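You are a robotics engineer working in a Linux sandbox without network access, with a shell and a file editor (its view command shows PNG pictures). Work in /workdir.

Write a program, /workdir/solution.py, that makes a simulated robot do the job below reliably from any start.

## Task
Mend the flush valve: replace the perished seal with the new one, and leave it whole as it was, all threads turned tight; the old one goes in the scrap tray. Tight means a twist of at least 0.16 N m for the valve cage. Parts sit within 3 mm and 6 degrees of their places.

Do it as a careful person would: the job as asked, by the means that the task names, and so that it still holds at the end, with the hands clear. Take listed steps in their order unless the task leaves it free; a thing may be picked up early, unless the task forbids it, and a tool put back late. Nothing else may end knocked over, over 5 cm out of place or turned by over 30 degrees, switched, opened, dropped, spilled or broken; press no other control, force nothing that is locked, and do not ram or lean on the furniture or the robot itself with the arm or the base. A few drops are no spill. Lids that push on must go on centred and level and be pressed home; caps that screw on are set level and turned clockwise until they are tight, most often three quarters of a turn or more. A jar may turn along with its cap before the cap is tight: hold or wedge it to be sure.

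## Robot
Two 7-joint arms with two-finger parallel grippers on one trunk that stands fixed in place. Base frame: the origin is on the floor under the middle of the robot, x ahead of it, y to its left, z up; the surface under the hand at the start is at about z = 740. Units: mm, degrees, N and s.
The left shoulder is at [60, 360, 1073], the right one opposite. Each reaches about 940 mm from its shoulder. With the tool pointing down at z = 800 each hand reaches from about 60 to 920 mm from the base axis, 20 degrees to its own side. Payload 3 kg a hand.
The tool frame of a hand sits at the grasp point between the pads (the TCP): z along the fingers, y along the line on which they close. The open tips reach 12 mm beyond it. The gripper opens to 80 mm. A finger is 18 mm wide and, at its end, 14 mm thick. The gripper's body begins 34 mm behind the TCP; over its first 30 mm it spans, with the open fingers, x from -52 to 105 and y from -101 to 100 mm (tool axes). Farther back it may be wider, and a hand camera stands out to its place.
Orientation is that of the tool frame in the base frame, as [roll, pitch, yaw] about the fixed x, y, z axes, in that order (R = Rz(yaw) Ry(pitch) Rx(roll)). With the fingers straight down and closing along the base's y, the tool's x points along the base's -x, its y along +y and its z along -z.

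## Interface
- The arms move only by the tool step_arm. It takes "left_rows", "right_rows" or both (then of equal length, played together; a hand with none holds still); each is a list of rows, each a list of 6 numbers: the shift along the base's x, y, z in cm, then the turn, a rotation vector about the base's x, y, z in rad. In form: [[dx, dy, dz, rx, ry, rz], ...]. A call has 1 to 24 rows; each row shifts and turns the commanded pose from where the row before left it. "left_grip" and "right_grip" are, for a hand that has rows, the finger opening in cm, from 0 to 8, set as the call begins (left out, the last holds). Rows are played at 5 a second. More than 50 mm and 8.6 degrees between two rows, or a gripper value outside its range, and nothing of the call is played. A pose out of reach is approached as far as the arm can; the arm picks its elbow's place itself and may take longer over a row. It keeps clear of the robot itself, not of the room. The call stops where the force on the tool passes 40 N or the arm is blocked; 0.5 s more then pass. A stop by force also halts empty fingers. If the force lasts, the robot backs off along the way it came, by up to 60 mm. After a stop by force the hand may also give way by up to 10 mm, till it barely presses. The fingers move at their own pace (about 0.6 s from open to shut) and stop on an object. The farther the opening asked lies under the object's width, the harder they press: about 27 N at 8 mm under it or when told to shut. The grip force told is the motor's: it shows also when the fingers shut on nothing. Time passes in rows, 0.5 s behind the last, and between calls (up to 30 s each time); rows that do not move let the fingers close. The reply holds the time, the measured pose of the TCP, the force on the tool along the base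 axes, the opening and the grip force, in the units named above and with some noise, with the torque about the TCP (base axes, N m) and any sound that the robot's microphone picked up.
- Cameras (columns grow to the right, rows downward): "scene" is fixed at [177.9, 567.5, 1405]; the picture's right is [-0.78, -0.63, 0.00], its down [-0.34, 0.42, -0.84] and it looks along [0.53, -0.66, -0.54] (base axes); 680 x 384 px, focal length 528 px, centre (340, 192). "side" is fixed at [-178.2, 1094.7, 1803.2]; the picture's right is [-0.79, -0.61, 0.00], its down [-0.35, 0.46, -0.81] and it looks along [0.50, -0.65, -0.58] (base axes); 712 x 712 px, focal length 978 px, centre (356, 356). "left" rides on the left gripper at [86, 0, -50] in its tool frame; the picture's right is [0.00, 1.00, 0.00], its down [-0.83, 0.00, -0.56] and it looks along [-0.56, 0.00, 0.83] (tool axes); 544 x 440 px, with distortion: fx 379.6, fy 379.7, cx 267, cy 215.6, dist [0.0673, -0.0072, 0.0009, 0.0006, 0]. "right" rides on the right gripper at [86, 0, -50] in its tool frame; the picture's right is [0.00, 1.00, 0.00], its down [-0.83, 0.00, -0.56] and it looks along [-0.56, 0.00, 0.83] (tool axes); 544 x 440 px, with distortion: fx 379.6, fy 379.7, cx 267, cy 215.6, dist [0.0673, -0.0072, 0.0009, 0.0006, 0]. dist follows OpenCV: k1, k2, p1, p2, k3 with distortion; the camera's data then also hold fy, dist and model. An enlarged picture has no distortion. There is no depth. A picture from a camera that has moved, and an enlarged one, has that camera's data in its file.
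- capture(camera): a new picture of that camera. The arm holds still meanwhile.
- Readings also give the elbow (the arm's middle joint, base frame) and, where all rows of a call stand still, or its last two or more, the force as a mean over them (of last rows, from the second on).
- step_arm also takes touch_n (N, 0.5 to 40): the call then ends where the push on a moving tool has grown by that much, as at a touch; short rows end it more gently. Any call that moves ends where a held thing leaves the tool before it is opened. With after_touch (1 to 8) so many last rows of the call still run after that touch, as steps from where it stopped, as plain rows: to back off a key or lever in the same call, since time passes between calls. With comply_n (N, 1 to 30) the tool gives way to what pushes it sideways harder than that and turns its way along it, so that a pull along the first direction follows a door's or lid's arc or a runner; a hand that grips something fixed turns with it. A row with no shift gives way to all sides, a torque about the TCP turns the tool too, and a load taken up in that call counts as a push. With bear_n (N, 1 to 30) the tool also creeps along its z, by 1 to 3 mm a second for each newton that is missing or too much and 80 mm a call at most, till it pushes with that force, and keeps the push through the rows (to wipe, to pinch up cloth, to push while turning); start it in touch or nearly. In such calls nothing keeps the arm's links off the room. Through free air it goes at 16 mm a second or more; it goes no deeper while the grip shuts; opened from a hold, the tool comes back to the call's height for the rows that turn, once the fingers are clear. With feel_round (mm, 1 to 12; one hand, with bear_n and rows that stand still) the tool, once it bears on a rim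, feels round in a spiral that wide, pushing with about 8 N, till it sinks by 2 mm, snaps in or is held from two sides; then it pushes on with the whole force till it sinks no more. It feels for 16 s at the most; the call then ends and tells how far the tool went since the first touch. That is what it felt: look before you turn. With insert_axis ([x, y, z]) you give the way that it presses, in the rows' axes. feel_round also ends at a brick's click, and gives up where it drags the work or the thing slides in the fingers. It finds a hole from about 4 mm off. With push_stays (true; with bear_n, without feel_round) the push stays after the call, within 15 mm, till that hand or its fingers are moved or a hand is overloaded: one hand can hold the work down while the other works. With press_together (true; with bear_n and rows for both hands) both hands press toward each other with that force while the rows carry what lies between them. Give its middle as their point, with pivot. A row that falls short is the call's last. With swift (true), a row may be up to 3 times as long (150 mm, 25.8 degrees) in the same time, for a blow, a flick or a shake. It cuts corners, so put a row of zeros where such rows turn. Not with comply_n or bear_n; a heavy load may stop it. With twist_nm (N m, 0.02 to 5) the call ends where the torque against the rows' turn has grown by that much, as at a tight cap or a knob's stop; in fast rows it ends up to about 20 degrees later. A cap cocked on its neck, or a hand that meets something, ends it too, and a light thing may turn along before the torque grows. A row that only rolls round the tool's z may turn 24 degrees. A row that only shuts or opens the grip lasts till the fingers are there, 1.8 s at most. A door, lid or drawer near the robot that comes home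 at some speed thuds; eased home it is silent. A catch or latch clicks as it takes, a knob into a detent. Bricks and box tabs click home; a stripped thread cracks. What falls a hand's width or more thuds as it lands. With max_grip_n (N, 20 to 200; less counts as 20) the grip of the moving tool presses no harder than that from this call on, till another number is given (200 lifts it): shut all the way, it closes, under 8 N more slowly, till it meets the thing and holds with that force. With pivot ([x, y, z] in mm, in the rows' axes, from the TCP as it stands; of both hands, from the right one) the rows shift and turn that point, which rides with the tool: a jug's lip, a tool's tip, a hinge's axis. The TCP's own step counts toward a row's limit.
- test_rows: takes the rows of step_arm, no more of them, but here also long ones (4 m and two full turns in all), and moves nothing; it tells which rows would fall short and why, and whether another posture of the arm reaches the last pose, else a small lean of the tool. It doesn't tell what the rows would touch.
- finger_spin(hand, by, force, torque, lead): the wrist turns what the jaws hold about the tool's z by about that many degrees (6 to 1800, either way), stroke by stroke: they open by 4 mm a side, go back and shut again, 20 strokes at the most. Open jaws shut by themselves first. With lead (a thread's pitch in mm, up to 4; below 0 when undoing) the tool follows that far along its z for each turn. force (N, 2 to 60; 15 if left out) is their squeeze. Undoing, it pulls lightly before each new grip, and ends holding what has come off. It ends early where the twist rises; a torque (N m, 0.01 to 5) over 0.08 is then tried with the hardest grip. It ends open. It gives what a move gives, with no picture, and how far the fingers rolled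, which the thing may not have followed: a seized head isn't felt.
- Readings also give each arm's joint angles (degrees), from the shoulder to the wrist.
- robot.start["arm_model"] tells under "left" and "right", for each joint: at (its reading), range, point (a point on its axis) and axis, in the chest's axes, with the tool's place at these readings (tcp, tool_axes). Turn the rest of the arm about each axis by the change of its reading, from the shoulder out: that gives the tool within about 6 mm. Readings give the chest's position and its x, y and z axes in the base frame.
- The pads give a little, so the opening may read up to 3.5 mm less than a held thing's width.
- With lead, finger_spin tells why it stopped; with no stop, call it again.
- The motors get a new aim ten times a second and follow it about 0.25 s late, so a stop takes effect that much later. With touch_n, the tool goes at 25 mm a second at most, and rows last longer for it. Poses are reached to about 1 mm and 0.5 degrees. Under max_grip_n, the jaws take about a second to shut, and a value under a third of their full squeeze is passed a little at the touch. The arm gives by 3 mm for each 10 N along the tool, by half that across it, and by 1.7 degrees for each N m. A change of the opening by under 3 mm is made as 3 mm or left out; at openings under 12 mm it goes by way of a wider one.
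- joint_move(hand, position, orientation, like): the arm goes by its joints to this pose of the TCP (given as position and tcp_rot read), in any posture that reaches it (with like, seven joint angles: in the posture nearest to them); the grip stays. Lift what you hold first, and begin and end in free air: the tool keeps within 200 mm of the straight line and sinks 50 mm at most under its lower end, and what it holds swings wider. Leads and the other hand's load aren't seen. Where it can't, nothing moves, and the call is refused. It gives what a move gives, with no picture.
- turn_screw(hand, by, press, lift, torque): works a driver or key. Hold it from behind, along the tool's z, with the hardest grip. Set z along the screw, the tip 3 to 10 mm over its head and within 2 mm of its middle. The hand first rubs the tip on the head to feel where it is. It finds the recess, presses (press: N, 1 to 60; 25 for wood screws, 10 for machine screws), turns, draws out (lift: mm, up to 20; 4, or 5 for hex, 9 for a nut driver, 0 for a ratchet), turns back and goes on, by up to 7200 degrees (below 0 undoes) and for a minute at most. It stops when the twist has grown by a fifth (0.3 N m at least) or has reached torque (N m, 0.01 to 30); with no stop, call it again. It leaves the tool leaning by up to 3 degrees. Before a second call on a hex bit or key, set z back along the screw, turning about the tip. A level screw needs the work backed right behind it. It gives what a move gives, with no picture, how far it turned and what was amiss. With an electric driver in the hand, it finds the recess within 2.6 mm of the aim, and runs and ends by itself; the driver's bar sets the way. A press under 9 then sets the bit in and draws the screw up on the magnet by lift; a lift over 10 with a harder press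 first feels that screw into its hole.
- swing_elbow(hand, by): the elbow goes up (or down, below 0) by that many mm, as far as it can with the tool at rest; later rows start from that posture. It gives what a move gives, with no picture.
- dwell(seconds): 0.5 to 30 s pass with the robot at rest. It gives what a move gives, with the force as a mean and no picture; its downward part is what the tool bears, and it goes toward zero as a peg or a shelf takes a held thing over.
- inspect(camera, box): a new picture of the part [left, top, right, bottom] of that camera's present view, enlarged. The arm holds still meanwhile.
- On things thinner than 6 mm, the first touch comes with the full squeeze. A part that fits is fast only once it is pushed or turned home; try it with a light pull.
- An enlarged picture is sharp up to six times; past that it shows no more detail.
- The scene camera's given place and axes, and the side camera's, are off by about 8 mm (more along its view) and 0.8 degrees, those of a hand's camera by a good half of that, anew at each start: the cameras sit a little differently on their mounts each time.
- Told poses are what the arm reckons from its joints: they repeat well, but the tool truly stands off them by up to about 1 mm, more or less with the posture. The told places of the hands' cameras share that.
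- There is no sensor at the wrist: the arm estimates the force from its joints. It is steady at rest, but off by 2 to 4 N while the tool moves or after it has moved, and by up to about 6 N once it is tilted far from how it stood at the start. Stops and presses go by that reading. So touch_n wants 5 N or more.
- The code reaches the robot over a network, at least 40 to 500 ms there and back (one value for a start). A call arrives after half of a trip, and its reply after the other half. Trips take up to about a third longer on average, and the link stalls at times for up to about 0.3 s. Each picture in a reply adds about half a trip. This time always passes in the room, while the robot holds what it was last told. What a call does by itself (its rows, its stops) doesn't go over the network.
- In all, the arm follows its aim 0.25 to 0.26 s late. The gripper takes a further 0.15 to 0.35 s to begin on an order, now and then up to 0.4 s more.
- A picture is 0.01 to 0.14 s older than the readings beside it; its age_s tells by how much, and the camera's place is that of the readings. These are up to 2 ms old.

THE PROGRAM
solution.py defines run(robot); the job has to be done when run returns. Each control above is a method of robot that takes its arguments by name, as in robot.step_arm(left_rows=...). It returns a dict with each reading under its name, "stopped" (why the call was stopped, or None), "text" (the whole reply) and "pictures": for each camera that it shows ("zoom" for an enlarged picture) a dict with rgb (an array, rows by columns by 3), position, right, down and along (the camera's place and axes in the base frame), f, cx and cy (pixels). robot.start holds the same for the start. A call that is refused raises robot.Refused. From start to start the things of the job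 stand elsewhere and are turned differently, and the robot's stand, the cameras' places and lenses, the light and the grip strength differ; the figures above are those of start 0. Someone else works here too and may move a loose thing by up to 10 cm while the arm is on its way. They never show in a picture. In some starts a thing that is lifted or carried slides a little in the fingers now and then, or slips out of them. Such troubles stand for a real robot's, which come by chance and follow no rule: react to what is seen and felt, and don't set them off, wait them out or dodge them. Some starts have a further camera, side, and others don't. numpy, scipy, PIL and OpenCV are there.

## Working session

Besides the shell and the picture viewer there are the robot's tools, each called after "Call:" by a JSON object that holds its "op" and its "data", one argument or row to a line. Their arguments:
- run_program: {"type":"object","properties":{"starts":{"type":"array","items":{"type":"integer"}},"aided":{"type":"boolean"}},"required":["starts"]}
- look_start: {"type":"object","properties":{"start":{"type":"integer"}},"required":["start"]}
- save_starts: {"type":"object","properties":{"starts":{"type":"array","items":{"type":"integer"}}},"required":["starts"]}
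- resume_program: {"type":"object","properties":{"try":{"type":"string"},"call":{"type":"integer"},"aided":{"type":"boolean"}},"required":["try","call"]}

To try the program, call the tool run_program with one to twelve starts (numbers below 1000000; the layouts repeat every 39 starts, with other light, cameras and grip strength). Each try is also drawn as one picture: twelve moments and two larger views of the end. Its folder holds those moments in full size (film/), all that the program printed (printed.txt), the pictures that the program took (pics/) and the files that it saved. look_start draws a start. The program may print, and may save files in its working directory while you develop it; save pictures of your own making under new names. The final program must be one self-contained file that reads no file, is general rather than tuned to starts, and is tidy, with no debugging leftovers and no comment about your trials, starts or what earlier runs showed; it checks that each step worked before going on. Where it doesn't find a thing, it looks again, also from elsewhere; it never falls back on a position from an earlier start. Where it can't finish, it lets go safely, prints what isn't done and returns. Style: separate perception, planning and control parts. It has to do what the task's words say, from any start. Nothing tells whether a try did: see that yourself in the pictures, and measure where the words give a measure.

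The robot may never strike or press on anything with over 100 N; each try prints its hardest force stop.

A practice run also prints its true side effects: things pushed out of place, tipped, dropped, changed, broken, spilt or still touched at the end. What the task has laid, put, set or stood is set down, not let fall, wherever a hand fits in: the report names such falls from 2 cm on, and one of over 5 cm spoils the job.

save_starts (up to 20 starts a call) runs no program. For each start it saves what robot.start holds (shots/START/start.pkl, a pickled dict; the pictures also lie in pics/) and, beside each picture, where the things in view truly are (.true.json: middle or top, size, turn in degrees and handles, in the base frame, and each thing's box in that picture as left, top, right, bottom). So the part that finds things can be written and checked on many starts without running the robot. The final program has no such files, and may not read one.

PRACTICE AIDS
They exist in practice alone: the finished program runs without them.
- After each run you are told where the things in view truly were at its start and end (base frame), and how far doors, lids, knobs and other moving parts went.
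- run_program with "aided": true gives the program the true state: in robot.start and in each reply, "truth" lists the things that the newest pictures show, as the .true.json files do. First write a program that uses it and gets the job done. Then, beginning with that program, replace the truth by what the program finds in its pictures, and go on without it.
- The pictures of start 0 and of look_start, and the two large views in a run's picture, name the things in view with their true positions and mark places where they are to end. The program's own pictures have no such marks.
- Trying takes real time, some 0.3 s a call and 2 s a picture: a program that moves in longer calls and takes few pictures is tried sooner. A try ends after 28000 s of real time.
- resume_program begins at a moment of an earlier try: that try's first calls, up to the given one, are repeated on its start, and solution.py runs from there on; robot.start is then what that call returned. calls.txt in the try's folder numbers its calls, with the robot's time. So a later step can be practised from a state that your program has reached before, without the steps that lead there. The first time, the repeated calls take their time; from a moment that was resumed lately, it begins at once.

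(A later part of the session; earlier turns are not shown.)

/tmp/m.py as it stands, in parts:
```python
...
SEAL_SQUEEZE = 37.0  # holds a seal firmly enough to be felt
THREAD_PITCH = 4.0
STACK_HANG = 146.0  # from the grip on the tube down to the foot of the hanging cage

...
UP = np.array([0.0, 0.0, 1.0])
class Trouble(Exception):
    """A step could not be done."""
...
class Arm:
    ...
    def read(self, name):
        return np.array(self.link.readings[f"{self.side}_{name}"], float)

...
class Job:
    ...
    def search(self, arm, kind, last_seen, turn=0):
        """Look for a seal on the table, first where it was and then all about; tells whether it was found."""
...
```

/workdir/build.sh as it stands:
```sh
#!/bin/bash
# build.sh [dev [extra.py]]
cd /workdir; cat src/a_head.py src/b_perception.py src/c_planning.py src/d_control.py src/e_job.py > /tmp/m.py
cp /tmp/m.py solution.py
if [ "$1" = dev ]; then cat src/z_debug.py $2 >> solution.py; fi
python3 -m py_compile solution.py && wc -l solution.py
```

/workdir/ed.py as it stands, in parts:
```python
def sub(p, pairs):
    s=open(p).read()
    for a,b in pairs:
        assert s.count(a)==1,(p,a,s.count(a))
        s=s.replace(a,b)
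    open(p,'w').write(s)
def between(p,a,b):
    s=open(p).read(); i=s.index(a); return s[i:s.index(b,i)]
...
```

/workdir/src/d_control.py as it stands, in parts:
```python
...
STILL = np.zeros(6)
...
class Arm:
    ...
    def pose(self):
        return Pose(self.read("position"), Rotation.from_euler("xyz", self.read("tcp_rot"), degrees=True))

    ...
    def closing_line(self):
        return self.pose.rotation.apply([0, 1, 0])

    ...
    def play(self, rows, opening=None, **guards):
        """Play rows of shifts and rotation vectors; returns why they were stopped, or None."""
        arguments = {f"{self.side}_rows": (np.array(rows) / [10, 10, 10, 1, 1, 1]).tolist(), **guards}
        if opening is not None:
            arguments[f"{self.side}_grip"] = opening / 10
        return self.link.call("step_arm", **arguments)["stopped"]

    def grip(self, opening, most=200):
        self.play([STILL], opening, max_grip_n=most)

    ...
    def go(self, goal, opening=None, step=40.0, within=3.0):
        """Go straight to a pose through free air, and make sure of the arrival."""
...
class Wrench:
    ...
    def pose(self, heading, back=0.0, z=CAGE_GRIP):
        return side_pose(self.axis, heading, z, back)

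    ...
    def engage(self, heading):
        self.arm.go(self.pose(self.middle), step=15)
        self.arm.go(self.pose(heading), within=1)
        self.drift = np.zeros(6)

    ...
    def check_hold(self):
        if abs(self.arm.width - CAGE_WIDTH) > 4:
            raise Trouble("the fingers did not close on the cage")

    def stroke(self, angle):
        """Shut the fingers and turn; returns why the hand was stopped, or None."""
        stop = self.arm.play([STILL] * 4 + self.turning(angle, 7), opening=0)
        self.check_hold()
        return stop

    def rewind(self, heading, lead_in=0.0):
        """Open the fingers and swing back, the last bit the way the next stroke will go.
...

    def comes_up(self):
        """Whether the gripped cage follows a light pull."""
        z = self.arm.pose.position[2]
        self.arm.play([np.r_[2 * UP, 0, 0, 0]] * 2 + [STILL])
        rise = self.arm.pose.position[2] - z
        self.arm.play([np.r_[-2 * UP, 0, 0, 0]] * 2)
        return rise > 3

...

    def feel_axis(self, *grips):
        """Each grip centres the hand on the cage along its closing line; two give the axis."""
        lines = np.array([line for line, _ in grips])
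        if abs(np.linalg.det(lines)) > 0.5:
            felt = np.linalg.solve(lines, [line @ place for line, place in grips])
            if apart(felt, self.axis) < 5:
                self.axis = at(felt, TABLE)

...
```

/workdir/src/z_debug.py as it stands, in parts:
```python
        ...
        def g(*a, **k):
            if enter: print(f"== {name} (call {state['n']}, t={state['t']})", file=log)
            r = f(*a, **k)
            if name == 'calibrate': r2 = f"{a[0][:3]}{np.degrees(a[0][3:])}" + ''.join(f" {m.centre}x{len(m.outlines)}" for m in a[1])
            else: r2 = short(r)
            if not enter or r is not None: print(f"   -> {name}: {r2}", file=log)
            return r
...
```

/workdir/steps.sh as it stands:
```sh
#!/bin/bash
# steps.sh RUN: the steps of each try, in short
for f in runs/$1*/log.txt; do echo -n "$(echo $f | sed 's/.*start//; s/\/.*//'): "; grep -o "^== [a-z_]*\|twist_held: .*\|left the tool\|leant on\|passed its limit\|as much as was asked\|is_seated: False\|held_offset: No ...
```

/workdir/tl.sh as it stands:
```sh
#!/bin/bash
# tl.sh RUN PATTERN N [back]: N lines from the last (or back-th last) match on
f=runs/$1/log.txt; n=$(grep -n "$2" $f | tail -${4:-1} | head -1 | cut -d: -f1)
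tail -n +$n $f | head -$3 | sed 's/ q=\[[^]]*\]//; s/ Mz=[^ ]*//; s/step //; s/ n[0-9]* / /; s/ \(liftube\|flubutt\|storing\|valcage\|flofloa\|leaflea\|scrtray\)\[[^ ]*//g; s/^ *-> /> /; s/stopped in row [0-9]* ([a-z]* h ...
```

Call:
{"op": "run_program", "data": {
  "starts": [254,256,262,266,269,270,271,272,241,246,257,258],
  "aided": true
}}

```text
start 254: the program ran to its end; ended at 431 s after 205 calls; force stops 0; side effects: none; picture: runs/034_start254/film.png
truly, at the start (base frame, mm): new seal middle [762.0, 287.0, 744.0], turned 173.0 degrees; lift tube middle [760.0, 80.0, 856.0], turned -90.0 degrees; stop ring middle [760.0, 80.0, 874.0], turned -90.0 degrees; flush button middle [760.0, 80.0, 916.0], turned -90.0 degrees; valve cage middle [760.0, 80.0, 819.0], turned -90.0 degrees; perished seal middle [760.0, 80.0, 800.0], turned -90.0 degrees; scrap tray top [735.0, -190.0, 744.0], turned -90.0 degrees; scrap tray middle [735.0, -190.0, 752.0], turned -90.0 degrees
truly, at the end (base frame, mm): new seal middle [760.0, 80.0, 800.0], turned 164.0 degrees; lift tube middle [760.0, 80.0, 856.0], turned -90.0 degrees; stop ring middle [761.0, 80.0, 874.0], turned -72.0 degrees; flush button middle [760.0, 80.0, 916.0], turned -90.0 degrees; valve cage middle [760.0, 80.0, 819.0], turned -65.0 degrees; perished seal middle [742.0, -193.0, 748.0], turned -101.0 degrees; scrap tray top [735.0, -190.0, 744.0], turned -90.0 degrees; scrap tray middle [735.0, -190.0, 752.0], turned -90.0 degrees
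truly, parts that move: tool box lid turns from 0 (shut) to 105 (open) degrees: -0 at the start, -0 to -0 on the way, -0 at the end
The valve is mended.

start 256: the program ran to its end; ended at 380 s after 206 calls; force stops 0; side effects: none; picture: runs/034_start256/film.png
truly, at the start (base frame, mm): new seal middle [627.0, 336.0, 744.0], turned 69.0 degrees; lift tube middle [610.0, 80.0, 856.0], turned -90.0 degrees; stop ring middle [610.0, 80.0, 874.0], turned -90.0 degrees; flush button middle [610.0, 80.0, 916.0], turned -90.0 degrees; valve cage middle [610.0, 80.0, 819.0], turned -90.0 degrees; perished seal middle [610.0, 80.0, 800.0], turned -90.0 degrees; scrap tray top [585.0, -190.0, 744.0], turned -90.0 degrees; scrap tray middle [585.0, -190.0, 752.0], turned -90.0 degrees
truly, at the end (base frame, mm): new seal middle [610.0, 80.0, 800.0], turned 60.0 degrees; lift tube middle [610.0, 80.0, 856.0], turned -87.0 degrees; stop ring middle [610.0, 79.0, 874.0], turned -69.0 degrees; flush button middle [610.0, 80.0, 916.0], turned -87.0 degrees; valve cage middle [610.0, 80.0, 819.0], turned -66.0 degrees; perished seal middle [589.0, -190.0, 748.0], turned -105.0 degrees; scrap tray top [585.0, -190.0, 744.0], turned -90.0 degrees; scrap tray middle [585.0, -190.0, 752.0], turned -90.0 degrees
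truly, parts that move: tool box lid turns from 0 (shut) to 105 (open) degrees: -0 at the start, -0 to -0 on the way, -0 at the end
The valve is mended.

start 262: the program ran to its end; ended at 394 s after 219 calls; force stops 0; side effects: none; picture: runs/034_start262/film.png
truly, at the start (base frame, mm): new seal middle [719.0, 245.0, 744.0], turned -48.0 degrees; lift tube middle [760.0, 80.0, 856.0], turned -90.0 degrees; stop ring middle [760.0, 80.0, 874.0], turned -90.0 degrees; flush button middle [760.0, 80.0, 916.0], turned -90.0 degrees; valve cage middle [760.0, 80.0, 819.0], turned -90.0 degrees; perished seal middle [760.0, 80.0, 800.0], turned -90.0 degrees; scrap tray top [735.0, -190.0, 744.0], turned -90.0 degrees; scrap tray middle [735.0, -190.0, 752.0], turned -90.0 degrees
truly, at the end (base frame, mm): new seal middle [760.0, 81.0, 800.0], turned -58.0 degrees; lift tube middle [760.0, 81.0, 856.0], turned -89.0 degrees; stop ring middle [760.0, 80.0, 874.0], turned -54.0 degrees; flush button middle [760.0, 81.0, 916.0], turned -89.0 degrees; valve cage middle [760.0, 80.0, 819.0], turned -59.0 degrees; perished seal middle [739.0, -193.0, 748.0], turned -85.0 degrees; scrap tray top [735.0, -190.0, 744.0], turned -90.0 degrees; scrap tray middle [735.0, -190.0, 752.0], turned -90.0 degrees
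truly, parts that move: tool box lid turns from 0 (shut) to 105 (open) degrees: -0 at the start, -0 to -0 on the way, -0 at the end
The valve is mended.

start 266: the program ran to its end; ended at 395 s after 205 calls; force stops 0; side effects: none; picture: runs/034_start266/film.png
truly, at the start (base frame, mm): new seal middle [662.0, 195.0, 744.0], turned -67.0 degrees; lift tube middle [660.0, 30.0, 856.0], turned -90.0 degrees; stop ring middle [660.0, 30.0, 874.0], turned -90.0 degrees; flush button middle [660.0, 30.0, 916.0], turned -90.0 degrees; valve cage middle [660.0, 30.0, 819.0], turned -90.0 degrees; perished seal middle [660.0, 30.0, 800.0], turned -90.0 degrees; scrap tray top [635.0, -240.0, 744.0], turned -90.0 degrees; scrap tray middle [635.0, -240.0, 752.0], turned -90.0 degrees
truly, at the end (base frame, mm): new seal middle [660.0, 30.0, 800.0], turned -73.0 degrees; lift tube middle [660.0, 30.0, 856.0], turned -90.0 degrees; stop ring middle [660.0, 29.0, 874.0], turned -61.0 degrees; flush button middle [660.0, 29.0, 916.0], turned -90.0 degrees; valve cage middle [660.0, 30.0, 819.0], turned -53.0 degrees; perished seal middle [637.0, -242.0, 748.0], turned -105.0 degrees; scrap tray top [635.0, -240.0, 744.0], turned -90.0 degrees; scrap tray middle [635.0, -240.0, 752.0], turned -90.0 degrees
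truly, parts that move: tool box lid turns from 0 (shut) to 105 (open) degrees: -0 at the start, -0 to -0 on the way, -0 at the end
The valve is mended.

start 269: the program ran to its end; ended at 390 s after 205 calls; force stops 0; side effects: none; picture: runs/034_start269/film.png
truly, at the start (base frame, mm): new seal middle [752.0, 181.0, 744.0], turned -171.0 degrees; lift tube middle [710.0, -20.0, 856.0], turned -90.0 degrees; stop ring middle [710.0, -20.0, 874.0], turned -90.0 degrees; flush button middle [710.0, -20.0, 916.0], turned -90.0 degrees; valve cage middle [710.0, -20.0, 819.0], turned -90.0 degrees; perished seal middle [710.0, -20.0, 800.0], turned -90.0 degrees; scrap tray top [685.0, -290.0, 744.0], turned -90.0 degrees; scrap tray middle [685.0, -290.0, 752.0], turned -90.0 degrees
truly, at the end (base frame, mm): new seal middle [709.0, -20.0, 800.0], turned 179.0 degrees; lift tube middle [711.0, -20.0, 856.0], turned -89.0 degrees; stop ring middle [710.0, -20.0, 874.0], turned -68.0 degrees; flush button middle [711.0, -20.0, 916.0], turned -89.0 degrees; valve cage middle [710.0, -20.0, 819.0], turned -65.0 degrees; perished seal middle [684.0, -292.0, 748.0], turned -103.0 degrees; scrap tray top [685.0, -290.0, 744.0], turned -90.0 degrees; scrap tray middle [685.0, -290.0, 752.0], turned -90.0 degrees
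truly, parts that move: tool box lid turns from 0 (shut) to 105 (open) degrees: -0 at the start, -0 to -0 on the way, -0 at the end
The valve is mended.

start 270: the program ran to its end; ended at 426 s after 204 calls; force stops 0; side effects: none; picture: runs/034_start270/film.png
truly, at the start (base frame, mm): new seal middle [626.0, 224.0, 744.0], turned -102.0 degrees; lift tube middle [710.0, 80.0, 856.0], turned -90.0 degrees; stop ring middle [710.0, 80.0, 874.0], turned -90.0 degrees; flush button middle [710.0, 80.0, 916.0], turned -90.0 degrees; valve cage middle [710.0, 80.0, 819.0], turned -90.0 degrees; perished seal middle [710.0, 80.0, 800.0], turned -90.0 degrees; scrap tray top [685.0, -190.0, 744.0], turned -90.0 degrees
truly, at the end (base frame, mm): new seal middle [710.0, 80.0, 800.0], turned -113.0 degrees; lift tube middle [709.0, 80.0, 856.0], turned -90.0 degrees; stop ring middle [710.0, 80.0, 874.0], turned -71.0 degrees; flush button middle [709.0, 80.0, 916.0], turned -90.0 degrees; valve cage middle [710.0, 80.0, 819.0], turned -70.0 degrees; perished seal middle [688.0, -191.0, 748.0], turned -104.0 degrees; scrap tray top [685.0, -190.0, 744.0], turned -90.0 degrees; scrap tray middle [685.0, -190.0, 752.0], turned -90.0 degrees
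truly, parts that move: tool box lid turns from 0 (shut) to 105 (open) degrees: -0 at the start, -0 to -0 on the way, -0 at the end
The valve is mended.

start 271: the program ran to its end; ended at 388 s after 208 calls; force stops 0; side effects: none; picture: runs/034_start271/film.png
truly, at the start (base frame, mm): new seal middle [718.0, 242.0, 744.0], turned 12.0 degrees; lift tube middle [760.0, 80.0, 856.0], turned -90.0 degrees; stop ring middle [760.0, 80.0, 874.0], turned -90.0 degrees; flush button middle [760.0, 80.0, 916.0], turned -90.0 degrees; valve cage middle [760.0, 80.0, 819.0], turned -90.0 degrees; perished seal middle [760.0, 80.0, 800.0], turned -90.0 degrees; scrap tray top [735.0, -190.0, 744.0], turned -90.0 degrees
truly, at the end (base frame, mm): new seal middle [760.0, 80.0, 800.0], turned -1.0 degrees; lift tube middle [760.0, 80.0, 856.0], turned -91.0 degrees; stop ring middle [760.0, 80.0, 874.0], turned -71.0 degrees; flush button middle [760.0, 80.0, 916.0], turned -91.0 degrees; valve cage middle [760.0, 80.0, 819.0], turned -69.0 degrees; perished seal middle [735.0, -191.0, 748.0], turned -94.0 degrees; scrap tray top [735.0, -190.0, 744.0], turned -90.0 degrees; scrap tray middle [735.0, -190.0, 752.0], turned -90.0 degrees
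truly, parts that move: tool box lid turns from 0 (shut) to 105 (open) degrees: -0 at the start, -0 to -0 on the way, -0 at the end
The valve is mended.

start 272: the program ran to its end; ended at 414 s after 206 calls; force stops 0; side effects: none; picture: runs/034_start272/film.png
truly, at the start (base frame, mm): new seal middle [646.0, 271.0, 744.0], turned -93.0 degrees; lift tube middle [660.0, 80.0, 856.0], turned -90.0 degrees; stop ring middle [660.0, 80.0, 874.0], turned -90.0 degrees; flush button middle [660.0, 80.0, 916.0], turned -90.0 degrees; valve cage middle [660.0, 80.0, 819.0], turned -90.0 degrees; perished seal middle [660.0, 80.0, 800.0], turned -90.0 degrees; scrap tray top [635.0, -190.0, 744.0], turned -90.0 degrees; scrap tray middle [635.0, -190.0, 752.0], turned -90.0 degrees
truly, at the end (base frame, mm): new seal middle [660.0, 80.0, 800.0], turned -101.0 degrees; lift tube middle [660.0, 80.0, 856.0], turned -90.0 degrees; stop ring middle [660.0, 80.0, 874.0], turned -71.0 degrees; flush button middle [660.0, 80.0, 916.0], turned -90.0 degrees; valve cage middle [660.0, 80.0, 819.0], turned -67.0 degrees; perished seal middle [639.0, -191.0, 748.0], turned -103.0 degrees; scrap tray top [635.0, -190.0, 744.0], turned -90.0 degrees; scrap tray middle [635.0, -190.0, 752.0], turned -90.0 degrees
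truly, parts that move: tool box lid turns from 0 (shut) to 105 (open) degrees: -0 at the start, -0 to -0 on the way, -0 at the end
The valve is mended.

start 241: the program ran to its end; ended at 468 s after 222 calls; force stops 0; side effects: none; picture: runs/034_start241/film.png
truly, at the start (base frame, mm): new seal middle [770.0, 97.0, 744.0], turned 94.0 degrees; lift tube middle [760.0, -70.0, 856.0], turned -90.0 degrees; stop ring middle [760.0, -70.0, 874.0], turned -90.0 degrees; flush button middle [760.0, -70.0, 916.0], turned -90.0 degrees; valve cage middle [760.0, -70.0, 819.0], turned -90.0 degrees; perished seal middle [760.0, -70.0, 800.0], turned -90.0 degrees; scrap tray top [735.0, -340.0, 744.0], turned -90.0 degrees
truly, at the end (base frame, mm): new seal middle [760.0, -70.0, 800.0], turned 83.0 degrees; lift tube middle [760.0, -70.0, 856.0], turned -90.0 degrees; stop ring middle [760.0, -70.0, 874.0], turned -63.0 degrees; flush button middle [760.0, -70.0, 916.0], turned -90.0 degrees; valve cage middle [760.0, -70.0, 819.0], turned -63.0 degrees; perished seal middle [736.0, -342.0, 748.0], turned -107.0 degrees; scrap tray top [735.0, -340.0, 744.0], turned -90.0 degrees; scrap tray middle [735.0, -340.0, 752.0], turned -90.0 degrees
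truly, parts that move: tool box lid turns from 0 (shut) to 105 (open) degrees: -0 at the start, -0 to -0 on the way, -0 at the end
The valve is mended.

start 246: the program ran to its end; ended at 433 s after 223 calls; force stops 0; side effects: none; picture: runs/034_start246/film.png
truly, at the start (base frame, mm): new seal middle [818.0, 306.0, 744.0], turned 74.0 degrees; lift tube middle [810.0, 130.0, 856.0], turned -90.0 degrees; stop ring middle [810.0, 130.0, 874.0], turned -90.0 degrees; flush button middle [810.0, 130.0, 916.0], turned -90.0 degrees; valve cage middle [810.0, 130.0, 819.0], turned -90.0 degrees; perished seal middle [810.0, 130.0, 800.0], turned -90.0 degrees; scrap tray top [785.0, -140.0, 744.0], turned -90.0 degrees; scrap tray middle [785.0, -140.0, 752.0], turned -90.0 degrees
truly, at the end (base frame, mm): new seal middle [810.0, 131.0, 800.0], turned 60.0 degrees; lift tube middle [810.0, 131.0, 856.0], turned -90.0 degrees; stop ring middle [810.0, 130.0, 874.0], turned -60.0 degrees; flush button middle [810.0, 131.0, 916.0], turned -90.0 degrees; valve cage middle [810.0, 130.0, 819.0], turned -60.0 degrees; perished seal middle [784.0, -140.0, 748.0], turned -105.0 degrees; scrap tray top [785.0, -140.0, 744.0], turned -90.0 degrees; scrap tray middle [785.0, -140.0, 752.0], turned -90.0 degrees
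truly, parts that move: tool box lid turns from 0 (shut) to 105 (open) degrees: -0 at the start, -0 to -0 on the way, -0 at the end
The valve is mended.

start 257: the program ran to its end; ended at 412 s after 211 calls; force stops 0; side effects: none; picture: runs/034_start257/film.png
truly, at the start (base frame, mm): new seal middle [743.0, -89.0, 744.0], turned 0.0 degrees; lift tube middle [610.0, -20.0, 856.0], turned -90.0 degrees; stop ring middle [610.0, -20.0, 874.0], turned -90.0 degrees; flush button middle [610.0, -20.0, 916.0], turned -90.0 degrees; valve cage middle [610.0, -20.0, 819.0], turned -90.0 degrees; perished seal middle [610.0, -20.0, 800.0], turned -90.0 degrees; scrap tray top [585.0, -290.0, 744.0], turned -90.0 degrees; scrap tray middle [585.0, -290.0, 752.0], turned -90.0 degrees
truly, at the end (base frame, mm): new seal middle [610.0, -20.0, 800.0], turned 23.0 degrees; lift tube middle [610.0, -20.0, 856.0], turned -89.0 degrees; stop ring middle [610.0, -20.0, 874.0], turned -62.0 degrees; flush button middle [610.0, -19.0, 916.0], turned -89.0 degrees; valve cage middle [610.0, -20.0, 819.0], turned -61.0 degrees; perished seal middle [586.0, -291.0, 748.0], turned -157.0 degrees; scrap tray top [585.0, -290.0, 744.0], turned -90.0 degrees; scrap tray middle [585.0, -290.0, 752.0], turned -90.0 degrees
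truly, parts that move: tool box lid turns from 0 (shut) to 105 (open) degrees: -0 at the start, -0 to -0 on the way, -0 at the end
The valve is mended.

start 258: the program ran to its end; ended at 396 s after 223 calls; force stops 0; side effects: none; picture: runs/034_start258/film.png
truly, at the start (base frame, mm): new seal middle [662.0, 126.0, 744.0], turned 113.0 degrees; lift tube middle [610.0, -20.0, 856.0], turned -90.0 degrees; stop ring middle [610.0, -20.0, 874.0], turned -90.0 degrees; flush button middle [610.0, -20.0, 916.0], turned -90.0 degrees; valve cage middle [610.0, -20.0, 819.0], turned -90.0 degrees; perished seal middle [610.0, -20.0, 800.0], turned -90.0 degrees; scrap tray top [585.0, -290.0, 744.0], turned -90.0 degrees; scrap tray middle [585.0, -290.0, 752.0], turned -90.0 degrees; tool box lid middle [954.0, -470.0, 907.0], turned to -0.0 degrees (shut 0.0, open 105.0)
truly, at the end (base frame, mm): new seal middle [610.0, -20.0, 800.0], turned 109.0 degrees; lift tube middle [610.0, -20.0, 856.0], turned -90.0 degrees; stop ring middle [610.0, -20.0, 874.0], turned -63.0 degrees; flush button middle [610.0, -20.0, 916.0], turned -90.0 degrees; valve cage middle [610.0, -20.0, 819.0], turned -63.0 degrees; perished seal middle [588.0, -292.0, 748.0], turned -156.0 degrees; scrap tray top [585.0, -290.0, 744.0], turned -90.0 degrees; scrap tray middle [585.0, -290.0, 752.0], turned -90.0 degrees
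truly, parts that move: tool box lid turns from 0 (shut) to 105 (open) degrees: -0 at the start, -0 to -0 on the way, -0 at the end
The valve is mended.
```

```bash
cd /workdir && ./steps.sh 034 && python3 - <<'E'
import re,glob
for f in sorted(glob.glob('/workdir/runs/034*/log.txt')):
    out=[];last=None
    for l in open(f):
        if l.startswith('== ') and any(k in l for k in('unscrew','lift_stack','return_stack','tighten','scrap')): out.append('|'+l.split()[1][:4])
        m=re.search(r'valcage\[([^\]]*)\]y(-?\d+)',l)
        if m:
            z=float(m.group(1).split(',')[2]); y=int(m.group(2))
            if last is None or abs((y-last+180)%360-180)>4: out.append(f"{y}@{z:.0f}"); last=y
    print(f.split('start')[1][:3],' '.join(out))
E
```

```text
241: A B C R sl[ 0.92 -0. -0.41]  tw0.08 tw0.36 tw0.24 tw0.58 D 
246: A remove_old_seal lift_off_valve L lift_off_valve L lay_aside fetch sa L lower_on_seat R sl[ 0.51 -0. -0.94]  tw0.82 D 
254: A B C R sl[ 0.72 -0. 0.25]  tw0.81 D 
256: A B C R sl[ 0.73 -0. 1.06]  tw0.95 D 
257: A B fetch sa L lower_on_seat R sl[ 0.22 -0. -0.6 ]  tw0.50 tw0.32 D 
258: A B fetch sa search lower_on_seat R sl[ 0.37 -0. -0.54]  tw0.45 tw0.54 D 
262: A B C R sl[ 0.55 -0. 0.28]  tw0.76 scrap_old_seal find_tray pick_seal sa T T search find_tray 
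266: A B C R sl[-0.32 -0. -0.9 ]  tw1.41 D 
269: A B C R sl[-0.31 -0. -0.45]  tw0.56 D 
270: A B fetch sa L lower_on_seat R sl[ 1.63 -0. 0.95] T  tw0.56 D 
271: A B C R sl[ 0.13 0. -1.09]  tw0.81 D 
272: A B C R sl[ 0.57 -0. 0.59] T  tw0.78 D 
241 -90@819 |unsc -44@820 4@820 51@821 98@821 147@822 -166@822 -119@823 -71@823 -24@824 23@824 70@825 117@825 |lift 112@866 102@808 |retu 112@809 117@866 |tigh 71@824 22@824 -25@823 -72@823 -119@822 -166@822 146@821 99@821 52@820 6@820 -41@819 -57@819 -63@819 |scra
246 -90@819 |unsc -43@820 5@820 52@821 99@821 146@822 -166@822 -119@823 -70@823 -23@824 25@824 73@825 121@826 |lift 116@867 106@809 |retu 116@809 121@868 |tigh 73@824 27@824 -21@823 -67@823 -115@822 -161@822 152@821 105@821 58@820 11@820 -36@819 -59@819 |scra
254 -90@819 |unsc -43@820 4@820 52@821 99@821 146@822 -167@822 -120@823 -73@823 -25@824 21@824 69@825 115@825 |lift 110@868 100@809 |retu 111@808 |tigh 68@824 22@824 -25@823 -72@823 -120@822 -168@822 144@821 139@821 91@821 45@820 -5@820 -56@819 -65@819 |scra
256 -90@819 |unsc -44@820 4@820 51@821 98@821 146@822 -167@822 -121@823 -74@823 -27@824 20@824 68@825 115@825 |lift 109@868 99@809 |retu 110@808 |tigh 67@824 19@824 -29@823 -76@823 -124@822 -172@822 141@821 93@821 46@820 -1@820 -48@819 -65@819 |scra
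257 -90@819 |unsc -43@820 4@820 51@821 98@821 145@822 -168@822 -120@823 -73@823 -26@824 21@824 68@825 116@825 |lift 111@808 101@809 |retu 111@809 116@868 |tigh 73@824 26@824 -20@823 -68@823 -114@822 -161@822 152@821 104@821 57@820 10@820 -38@819 -60@819 |scra
258 -90@819 |unsc -43@820 5@820 52@821 100@821 148@822 -166@822 -119@823 -71@823 -24@824 23@824 70@825 118@825 |lift 112@868 102@809 |retu 113@809 118@867 |tigh 71@824 23@824 -24@823 -71@823 -118@822 -165@822 148@821 143@821 96@821 48@820 2@820 -47@819 -62@819 |scra
262 -90@819 |unsc -43@820 5@820 52@821 99@821 147@822 -166@822 -119@823 -72@823 -22@824 26@824 73@825 120@825 |lift 105@809 |retu 116@808 121@867 |tigh 75@824 27@824 -20@823 -67@823 -116@822 -163@822 149@821 102@821 56@820 7@820 -40@819 -57@819 |scra
266 -90@819 |unsc -44@820 4@820 51@821 99@821 147@822 -166@822 -118@823 -71@823 -23@824 24@824 70@825 118@825 |lift 113@868 103@809 |retu 113@809 118@867 127@825 |tigh 80@824 32@824 -16@823 -63@823 -110@822 -157@822 156@821 109@821 58@820 10@820 -37@819 -52@819 |scra
269 -90@819 |unsc -44@820 4@820 52@821 99@821 146@822 -167@822 -120@823 -73@823 -26@824 22@824 69@825 117@825 |lift 111@867 101@809 |retu 111@808 116@867 |tigh 69@824 22@824 -26@823 -73@823 -121@822 -168@822 144@821 98@821 51@820 3@820 -43@819 -64@819 |scra
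270 -90@819 |unsc -44@820 4@820 51@821 98@821 145@822 -168@822 -122@823 -75@823 -29@824 18@824 66@825 112@825 |lift 107@867 97@809 |retu 108@809 113@866 |tigh 63@824 15@824 -31@823 -79@823 -126@822 -176@822 137@821 89@821 45@820 -2@820 -50@819 -69@819 |scra
271 -90@819 |unsc -44@820 3@820 49@821 97@821 145@822 -169@822 -125@823 -78@823 -31@824 17@824 64@825 110@825 |lift 96@809 |retu 106@809 111@867 |tigh 64@824 17@824 -30@823 -78@823 -129@822 -176@822 137@821 90@821 42@820 -7@820 -54@819 -69@819 |scra
272 -90@819 |unsc -43@820 4@820 51@821 98@821 146@822 -167@822 -120@823 -73@823 -28@824 19@824 66@825 113@825 |lift 108@867 98@808 |retu 108@809 113@866 |tigh 66@824 20@824 -27@823 -74@823 -122@822 -170@822 143@821 96@821 49@820 1@820 -45@819 -67@819 |scra
```

View /workdir/runs/034_start266/film.png

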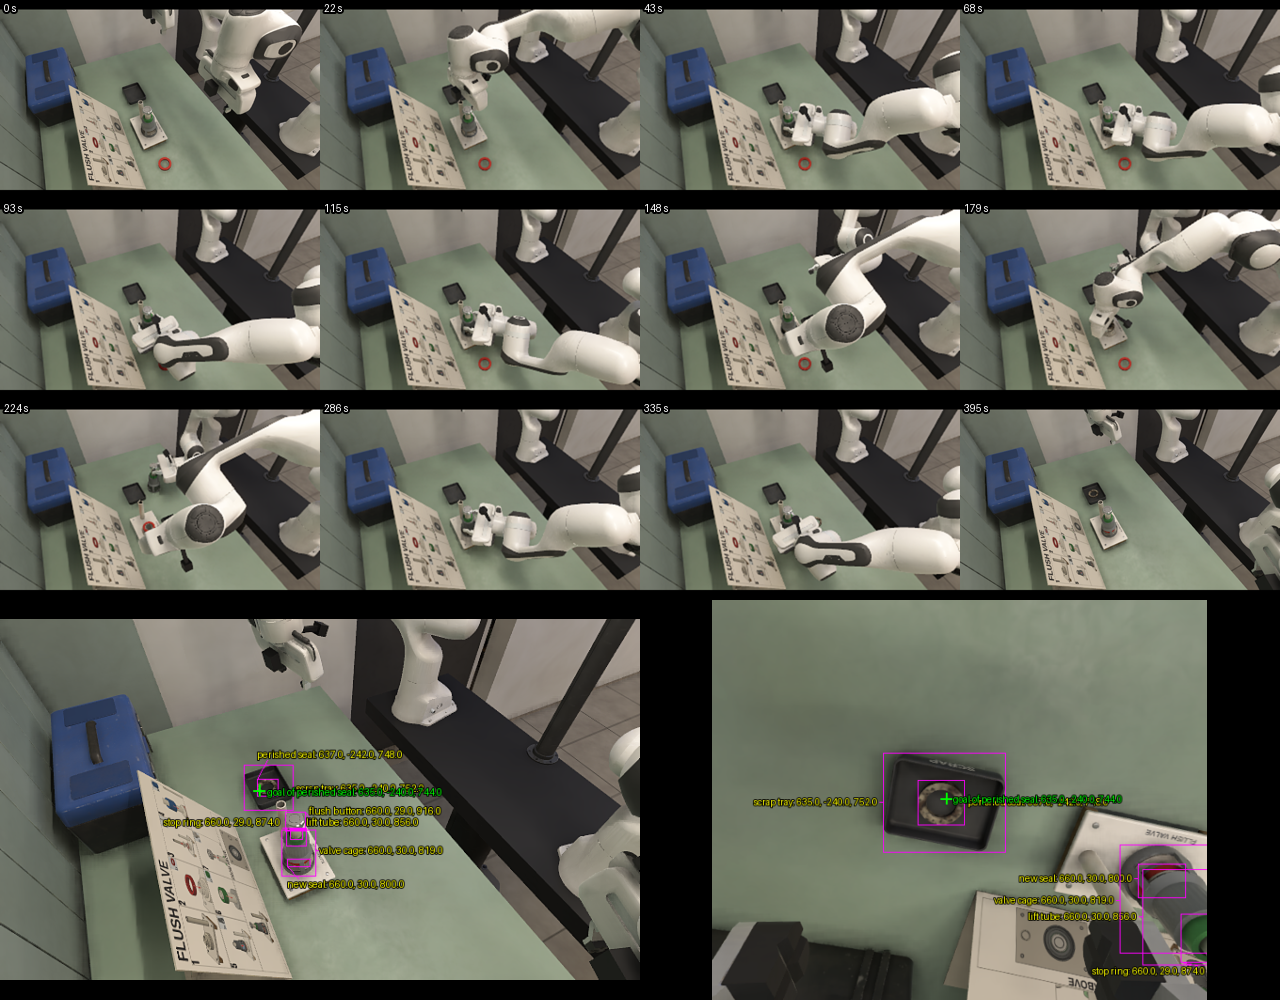

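```bash
cd /workdir && W=190 ./tl.sh 034_start266 "== unscrew_cage" 62 1 | sed 's/ F=[^ ]*//' | cut -c1-120; grep -n "valcage" runs/034_start266/log.txt | sed -n '14,24p' | sed 's/ q=\[[^]]*\]//; s/ \(liftube\|flubutt\|flofloa\|leaflea\|scrtray\|newseal\|perseal\)\[[^ ]*//g' | cut -c1-250
```

```text
== unscrew_cage (call 22, t=27.0)
[23] 31.2 join l p=[598.2,156.3,1049.9] h=116.0 tl=90.0 w=79.9/0.0  
[24] 33.3 l g78.0 p=[619.1,111.4,848.6] h=116.3 tl=90.0 w=79.9/0.0  
[26] 34.4 capt l p=[619.2,111.3,848.5] h=116.4 tl=89.9 w=79.9/0.0  
> fit_ring: F[658.89  30.53 872.37]lean0.0e0.11
> locate_stop_ring: [658.89  30.53 872.37]
[27] 36.8 l p=[660.3,30.6,847.7] h=116.4 tl=89.9 w=79.9/0.1  
[28] 38.0 l p=[659.1,30.6,847.9] h=95.7 tl=90.1 w=79.9/0.0  
[29] 39.7 l g0.0 p=[659.5,30.9,848.6] h=96.1 tl=90.2 w=54.7/25.9  
[30] 42.6 l g0.0 p=[659.3,30.6,849.2] h=143.2 tl=90.1 w=54.7/25.6 
[31] 45.6 l g72.0 p=[658.8,31.6,848.4] h=95.6 tl=90.1 w=71.5/0.1  
[32] 48.9 l g0.0 p=[658.9,30.6,849.2] h=142.8 tl=90.1 w=54.0/25.7 
[33] 51.9 l g72.0 p=[659.7,29.3,848.3] h=96.2 tl=90.1 w=72.0/0.0  
[34] 55.2 l g0.0 p=[660.0,29.8,849.2] h=143.4 tl=90.1 w=55.0/25.7 
[35] 58.2 l g72.0 p=[659.6,30.7,849.4] h=96.3 tl=89.8 w=72.0/0.0 
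[36] 61.5 l g0.0 p=[659.1,30.6,849.9] h=143.6 tl=90.0 w=54.0/25.9 
[37] 64.7 l g72.0 p=[660.0,30.6,848.6] h=95.4 tl=90.2 w=72.0/0.1  
[38] 68.0 l g0.0 p=[659.4,30.4,849.6] h=142.8 tl=90.2 w=55.0/26.2 
[39] 71.4 l g72.0 p=[659.7,30.9,849.4] h=95.9 tl=90.0 w=72.0/0.0  
[40] 74.7 l g0.0 p=[659.1,30.5,850.0] h=143.3 tl=89.9 w=54.5/26.0 
[41] 77.7 l g72.0 p=[658.7,30.0,848.9] h=96.1 tl=90.1 w=72.5/0.0  
[42] 81.0 l g0.0 p=[659.1,30.3,849.9] h=143.0 tl=90.0 w=54.5/26.1 
[43] 84.0 l g72.0 p=[659.5,30.3,848.4] h=96.1 tl=89.9 w=72.5/0.0  
[44] 87.3 l g0.0 p=[658.7,30.8,849.1] h=143.5 tl=89.9 w=55.0/26.1 
[45] 88.5 l p=[658.7,30.8,849.2] h=143.5 tl=89.8 w=55.0/25.6  
[46] 89.5 l p=[658.7,30.8,849.2] h=143.5 tl=89.8 w=55.0/25.8  
> comes_up: False
[47] 93.4 l g72.0 p=[659.7,30.8,848.3] h=95.6 tl=90.0 w=72.0/0.1  
[48] 96.7 l g0.0 p=[659.1,30.5,849.3] h=143.1 tl=90.1 w=54.0/26.4 
[49] 97.9 l p=[659.1,30.6,849.3] h=143.0 tl=90.0 w=54.0/26.6  
[50] 98.9 l p=[659.1,30.6,849.3] h=143.0 tl=90.0 w=54.0/25.9  
> comes_up: False
[51] 102.6 l g72.0 p=[660.0,30.4,849.8] h=96.1 tl=90.0 w=72.0/0.2  
[52] 105.9 l g0.0 p=[659.5,30.0,850.1] h=143.1 tl=89.8 w=55.0/26.0 
[53] 107.1 l p=[659.5,29.9,850.1] h=143.0 tl=89.8 w=55.2/25.4  
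[54] 108.2 l p=[659.5,29.9,850.2] h=143.0 tl=89.8 w=55.2/26.2  
> comes_up: False
[55] 111.3 l g72.0 p=[658.6,30.7,848.4] h=96.3 tl=90.1 w=72.0/0.0  
[56] 114.5 l g0.0 p=[659.1,30.1,849.6] h=143.2 tl=89.8 w=54.2/26.0 
[57] 115.8 l p=[659.1,30.1,849.6] h=143.0 tl=89.8 w=54.0/26.4  
[58] 116.8 l p=[659.1,30.1,849.6] h=143.1 tl=89.9 w=54.0/26.3  
> comes_up: False
[59] 119.7 l g72.0 p=[659.9,30.4,848.3] h=96.3 tl=90.0 w=72.0/0.0  
[60] 123.1 l g0.0 p=[660.0,30.5,849.4] h=143.6 tl=90.0 w=55.0/26.4 
[61] 124.4 l p=[660.0,30.4,853.3] h=143.4 tl=90.1 w=55.0/26.1 
[62] 125.4 l p=[659.9,30.3,849.6] h=143.4 tl=90.1 w=55.0/26.0 
> comes_up: True
[63] 126.7 l g78.0 p=[660.0,30.4,849.6] h=143.4 tl=90.1 w=78.0/0.0 
[64] 128.1 l p=[659.7,30.1,846.9] h=115.9 tl=90.0 w=78.0/0.1  
[65] 129.6 l p=[619.6,110.9,849.4] h=116.5 tl=89.8 w=78.0/0.1  
[66] 131.4 l p=[597.7,156.6,1049.5] h=116.2 tl=89.7 w=78.0/0.0  
[67] 135.8 join l p=[469.9,520.1,1090.3] h=-20.1 tl=0.1 w=78.0/0.0  
== lift_stack (call 67, t=135.8)
[68] 139.3 l g80.0 p=[662.3,215.3,1010.9] h=-90.7 tl=27.8 w=78.0/0.0  
[70] 140.5 capt l p=[662.3,215.3,1010.9] h=-90.7 tl=27.8 w=78.0/0.1  
> fit_ring: F[659.35  30.62 879.66]lean0.0e0.32
> locate_stop_ring: [659.35  30.62 879.66]
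[71] 143.2 r p=[421.0,-188.5,1100.0] h=15.0 tl=10.1 w=79.9/0.0  
[73] 144.4 capt r p=[421.0,-188.1,1100.0] h=15.0 tl=10.1 w=79.9/0.1  
> plan_park: ([ 509.51 -239.28  740.  ],-15.00)
[74] 148.4 join r p=[529.4,30.9,1049.1] h=179.8 tl=90.0 w=79.9/0.0  
[75] 150.2 r g60.0 p=[569.5,30.7,904.6] h=179.9 tl=90.3 w=60.0/0.1  
75:[60] 123.1 step l n11 g0.0 p=[660.0,30.5,849.4] h=143.6 tl=90.0 F=[-1.0,-1.3,-0.5] Mz=0.25 w=55.0/26.4  storing[661,30,880]y118t0 valcage[661,30,825]y118t0
76:[61] 124.4 step l n3 p=[660.0,30.4,853.3] h=143.4 tl=90.1 F=[-1.3,-1.0,-2.1] Mz=0.17 w=55.0/26.1  storing[661,30,884]y118t0 valcage[661,30,829]y118t0
77:[62] 125.4 step l n2 p=[659.9,30.3,849.6] h=143.4 tl=90.1 F=[-1.5,-1.6,-0.7] Mz=0.3 w=55.0/26.0  storing[661,30,880]y118t0 valcage[661,30,825]y118t0
79:[63] 126.7 step l n1 g78.0 p=[660.0,30.4,849.6] h=143.4 tl=90.1 F=[-1.5,-1.5,-0.5] Mz=0.31 w=78.0/0.0  storing[660,30,880]y118t0 valcage[660,30,825]y118t0
100:[80] 159.0 step r n16 p=[659.4,31.1,966.5] h=-179.8 tl=90.3 F=[-0.7,-0.4,-0.8] Mz=-0.07 w=24.0/25.5  storing[660,33,923]y119t1 valcage[661,31,868]y118t1
101:[81] 161.0 step r n7 p=[547.7,29.5,966.6] h=174.9 tl=90.0 F=[0.0,0.2,0.1] Mz=-0.09 w=24.0/25.8  storing[548,31,923]y114t1 valcage[549,29,868]y113t1
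102:[82] 162.6 step r n4 p=[535.0,10.9,907.4] h=175.1 tl=90.0 F=[-2.0,1.1,-0.6] Mz=0.0 w=24.0/25.5  storing[535,12,864]y114t1 valcage[535,11,809]y113t1
103:[83] 166.0 step r n14 p=[509.0,-240.0,908.4] h=165.1 tl=89.8 F=[-1.4,2.3,0.7] Mz=-0.4 w=24.0/26.3  storing[509,-239,864]y104t0 valcage[509,-240,809]y103t0
104:[84] 168.1 step r n7 p=[510.1,-238.6,883.9] h=165.0 tl=90.1 F=[-0.9,0.9,0.8] Mz=-0.06 w=24.0/26.2  storing[511,-238,842]y104t0 valcage[511,-238,787]y103t0
172:[126] 226.6 step r n2 p=[509.9,-239.6,907.5] h=165.0 tl=90.0 F=[-2.1,2.0,0.6] Mz=-0.2 w=24.0/26.1  storing[511,-238,863]y104t1 valcage[511,-239,808]y103t1
173:[127] 230.1 step r n14 p=[534.7,11.4,908.1] h=175.0 tl=90.0 F=[-0.8,1.2,0.1] Mz=-0.13 w=24.0/26.5  storing[535,13,864]y114t1 valcage[536,12,809]y113t1
```

```bash
cd /workdir && cat > turnsum.py <<'E'
import re,glob,sys,numpy as np
for f in sorted(sum((glob.glob(f'/workdir/runs/{r}*/log.txt') for r in sys.argv[1:]),[])):
    L=open(f).read().split('\n'); i=next((k for k,l in enumerate(L) if l.startswith('== unscrew')),None)
    if i is None: continue
    tot=0;prev=None;yaw=-90;true=0;n=0
    for l in L[i+1:]:
        if l.startswith('=='): break
        m=re.search(r' n(\d+)( g[\d.]+)? p=.* h=(-?[\d.]+)',l)
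        if not m: continue
        h=float(m.group(3))
        if m.group(1)=='11' and m.group(2)==' g0.0': tot+=(h-prev+180)%360-180; n+=1
        prev=h
        c=re.search(r'valcage\[[^\]]*\]y(-?\d+)',l)
        if c: y=int(c.group(1)); true+=(y-yaw+180)%360-180; yaw=y
    print(f.split('/')[-2],n,round(tot,1),true,round(true-tot,1),end=' | ')
E
python3 turnsum.py 034 023; echo; grep -n "valcage" runs/034_start266/log.txt | sed -n '25,33p' | sed 's/ q=\[[^]]*\]//; s/ \(flubutt\|flofloa\|leaflea\|scrtray\|newseal\|perseal\)\[[^ ]*//g' | cut -c1-250
```

```text
023_start198 12 566.6 569 2.4 | 023_start199 12 566.9 565 -1.9 | 023_start205 12 564.8 564 -0.8 | 023_start207 12 566.4 566 -0.4 | 023_start209 12 567.4 567 -0.4 | 023_start211 12 566.5 565 -1.5 | 023_start212 12 566.8 569 2.2 | 023_start214 12 566.4 563 -3.4 | 023_start216 12 567.2 567 -0.2 | 023_start218 12 565.5 565 -0.5 | 023_start225 12 564.8 565 0.2 | 023_start226 12 566.6 571 4.4 | 034_start241 12 565.8 567 1.2 | 034_start246 12 567.1 571 3.9 | 034_start254 12 564.9 565 0.1 | 034_start256 12 567.3 565 -2.3 | 034_start257 12 566.4 566 -0.4 | 034_start258 12 566.0 568 2.0 | 034_start262 12 566.1 570 3.9 | 034_start266 12 566.6 568 1.4 | 034_start269 12 567.0 566 -1.0 | 034_start270 12 564.5 562 -2.5 | 034_start271 12 565.2 561 -4.2 | 034_start272 12 567.5 563 -4.5 | 
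174:[128] 231.5 step r n4 p=[547.7,30.6,966.5] h=174.9 tl=90.0 F=[-1.8,-0.1,1.0] Mz=-0.08 w=24.0/26.0  liftube[548,31,920]y-95t0 storing[548,32,923]y114t1 valcage[548,31,868]y113t1
175:[129] 233.6 step r n7 p=[659.1,30.4,966.2] h=-179.9 tl=90.0 F=[-1.4,2.0,-0.2] Mz=-0.38 w=24.0/26.4  liftube[660,31,919]y-90t0 storing[660,32,922]y119t1 valcage[660,31,867]y118t1
180:[132] 236.0 step r n1 p=[660.5,30.7,966.2] h=180.0 tl=90.0 F=[-1.9,2.6,0.7] Mz=-0.37 w=24.0/25.9  liftube[661,32,919]y-90t0 storing[661,33,922]y119t1 valcage[661,32,867]y118t1
181:[133] 239.8 step r n16 p=[660.1,30.2,904.5] h=180.0 tl=90.0 F=[-3.5,-3.4,0.8] Mz=0.09 w=24.0/25.7  liftube[660,31,857]y-90t1 storing[660,31,880]y120t0 valcage[660,30,825]y127t0
195:[145] 262.9 step l n11 g0.0 p=[659.6,30.2,847.6] h=96.1 tl=89.9 F=[2.9,4.1,2.4] Mz=-0.08 w=53.8/25.9  storing[660,30,879]y72t0 valcage[660,30,824]y80t0
196:[146] 266.0 step l n10 g72.0 p=[658.9,29.6,847.3] h=143.5 tl=89.8 F=[-0.5,-0.8,-0.1] Mz=0.02 w=71.8/0.1  storing[660,30,879]y71t0 valcage[660,30,824]y79t0
197:[147] 269.2 step l n11 g0.0 p=[659.5,30.7,846.9] h=96.3 tl=90.0 F=[4.8,3.0,1.3] Mz=-0.19 w=55.0/26.5  storing[660,30,879]y24t0 valcage[660,30,824]y32t0
198:[148] 273.1 step l n10 g72.0 p=[659.8,30.6,846.8] h=143.7 tl=90.1 F=[-0.9,-1.6,-1.1] Mz=0.16 w=72.0/0.1  valcage[660,30,824]y31t0
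199:[149] 276.4 step l n11 g0.0 p=[659.5,30.6,846.5] h=96.0 tl=90.2 F=[0.4,0.9,2.0] Mz=-0.31 w=54.5/26.4  storing[660,30,878]y-24t0 valcage[660,30,823]y-16t0
```

```bash
cd /workdir && cp -r src /tmp/src_before_yaw && cp -r src src_034 && python3 - <<'E'
from ed import *
sub(A,[("THREAD_PITCH = 4.0\n","THREAD_PITCH, THREAD_ANGLE = 4.0, 540.0\n")])
between(D,"    def comes_up(self):","    def feel_axis(self","""    def comes_up(self, overshoot):
        \"\"\"Whether the gripped cage follows a light pull; if so, it is set back where its thread let go.\"\"\"
        z = self.arm.pose.position[2]
        self.arm.play([np.r_[2 * UP, 0, 0, 0]] * 2 + [STILL])
        free = self.arm.pose.position[2] - z > 3
        if free and 0 < overshoot < self.STROKE:
            self.arm.play([np.r_[0, 0, 0, -np.radians(overshoot) / 6 * UP]] * 6)
        self.arm.play([np.r_[-2 * UP, 0, 0, 0]] * 2)
        return free

    def unscrew(self):
        \"\"\"Turn the cage off its thread.\"\"\"
        self.engage(self.clockwise_end)
        self.arm.grip(0)
        self.check_hold()
        first, turned = (self.arm.closing_line[:2], self.arm.pose.position[:2]), 0.0
        for count in range(1, 31):
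            before = self.arm.pose.rotation
            self.stroke(self.STROKE)
            turned += np.degrees((self.arm.pose.rotation * before.inv()).magnitude())
            if count == 1:
                self.feel_axis(first, (self.arm.closing_line[:2], self.arm.pose.position[:2]))
            if (count >= 8 or self.thread) and self.comes_up(turned - THREAD_ANGLE):
                self.thread = self.thread or turned
                return
            self.rewind(self.clockwise_end)
        raise Trouble("the cage does not come off its thread")

""")
E
sed -n '/def comes_up/,/def feel_axis/p' src/d_control.py; cat ed.py; ./build.sh dev
```

```text
    def comes_up(self):
        """Whether the gripped cage follows a light pull."""
        z = self.arm.pose.position[2]
        self.arm.play([np.r_[2 * UP, 0, 0, 0]] * 2 + [STILL])
        rise = self.arm.pose.position[2] - z
        self.arm.play([np.r_[-2 * UP, 0, 0, 0]] * 2)
        return rise > 3

    def unscrew(self):
        """Turn the cage off its thread."""
        self.engage(self.clockwise_end)
        self.arm.grip(0)
        self.check_hold()
        first = (self.arm.closing_line[:2], self.arm.pose.position[:2])
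        for count in range(1, 31):
            self.stroke(self.STROKE)
            if count == 1:
                self.feel_axis(first, (self.arm.closing_line[:2], self.arm.pose.position[:2]))
            if (count >= 8 or self.thread) and self.comes_up():
                self.thread = self.thread or count * self.STROKE
                return
            self.rewind(self.clockwise_end)
        raise Trouble("the cage does not come off its thread")

    def feel_axis(self, *grips):
def sub(p, pairs):
    s=open(p).read()
    for a,b in pairs:
        assert s.count(a)==1,(p,a,s.count(a))
        s=s.replace(a,b)
    open(p,'w').write(s)
def between(p,a,b):
    s=open(p).read(); i=s.index(a); return s[i:s.index(b,i)]
A,B,C,D,J=['src/'+n+'.py' for n in ('a_head','b_perception','c_planning','d_control','e_job')]
1560 solution.pyTraceback (most recent call last):
  File "<stdin>", line 3, in <module>
TypeError: between() takes 3 positional arguments but 4 were given
```

```bash
cd /workdir && python3 - <<'E'
from ed import *
sub(D,[(between(D,"    def comes_up(self):","    def feel_axis(self"),'''    def comes_up(self, overshoot):
        """Whether the gripped cage follows a light pull; if so, it is set back where its thread let go."""
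        z = self.arm.pose.position[2]
        self.arm.play([np.r_[2 * UP, 0, 0, 0]] * 2 + [STILL])
        free = self.arm.pose.position[2] - z > 3
        if free and 0 < overshoot < self.STROKE:
            self.arm.play([np.r_[0, 0, 0, -np.radians(overshoot) / 6 * UP]] * 6)
        self.arm.play([np.r_[-2 * UP, 0, 0, 0]] * 2)
        return free

    def unscrew(self):
        """Turn the cage off its thread."""
        self.engage(self.clockwise_end)
        self.arm.grip(0)
        self.check_hold()
        first, turned = (self.arm.closing_line[:2], self.arm.pose.position[:2]), 0.0
        for count in range(1, 31):
            before = self.arm.pose.rotation
            self.stroke(self.STROKE)
            turned += np.degrees((self.arm.pose.rotation * before.inv()).magnitude())
            if count == 1:
                self.feel_axis(first, (self.arm.closing_line[:2], self.arm.pose.position[:2]))
            if (count >= 8 or self.thread) and self.comes_up(turned - THREAD_ANGLE):
                self.thread = self.thread or turned
                return
            self.rewind(self.clockwise_end)
        raise Trouble("the cage does not come off its thread")

''')])
E
grep -n THREAD_ANGLE src/*.py; ./build.sh dev
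```

```text
src/a_head.py:50:THREAD_PITCH, THREAD_ANGLE = 4.0, 540.0
src/d_control.py:234:            if (count >= 8 or self.thread) and self.comes_up(turned - THREAD_ANGLE):
1564 solution.py
```

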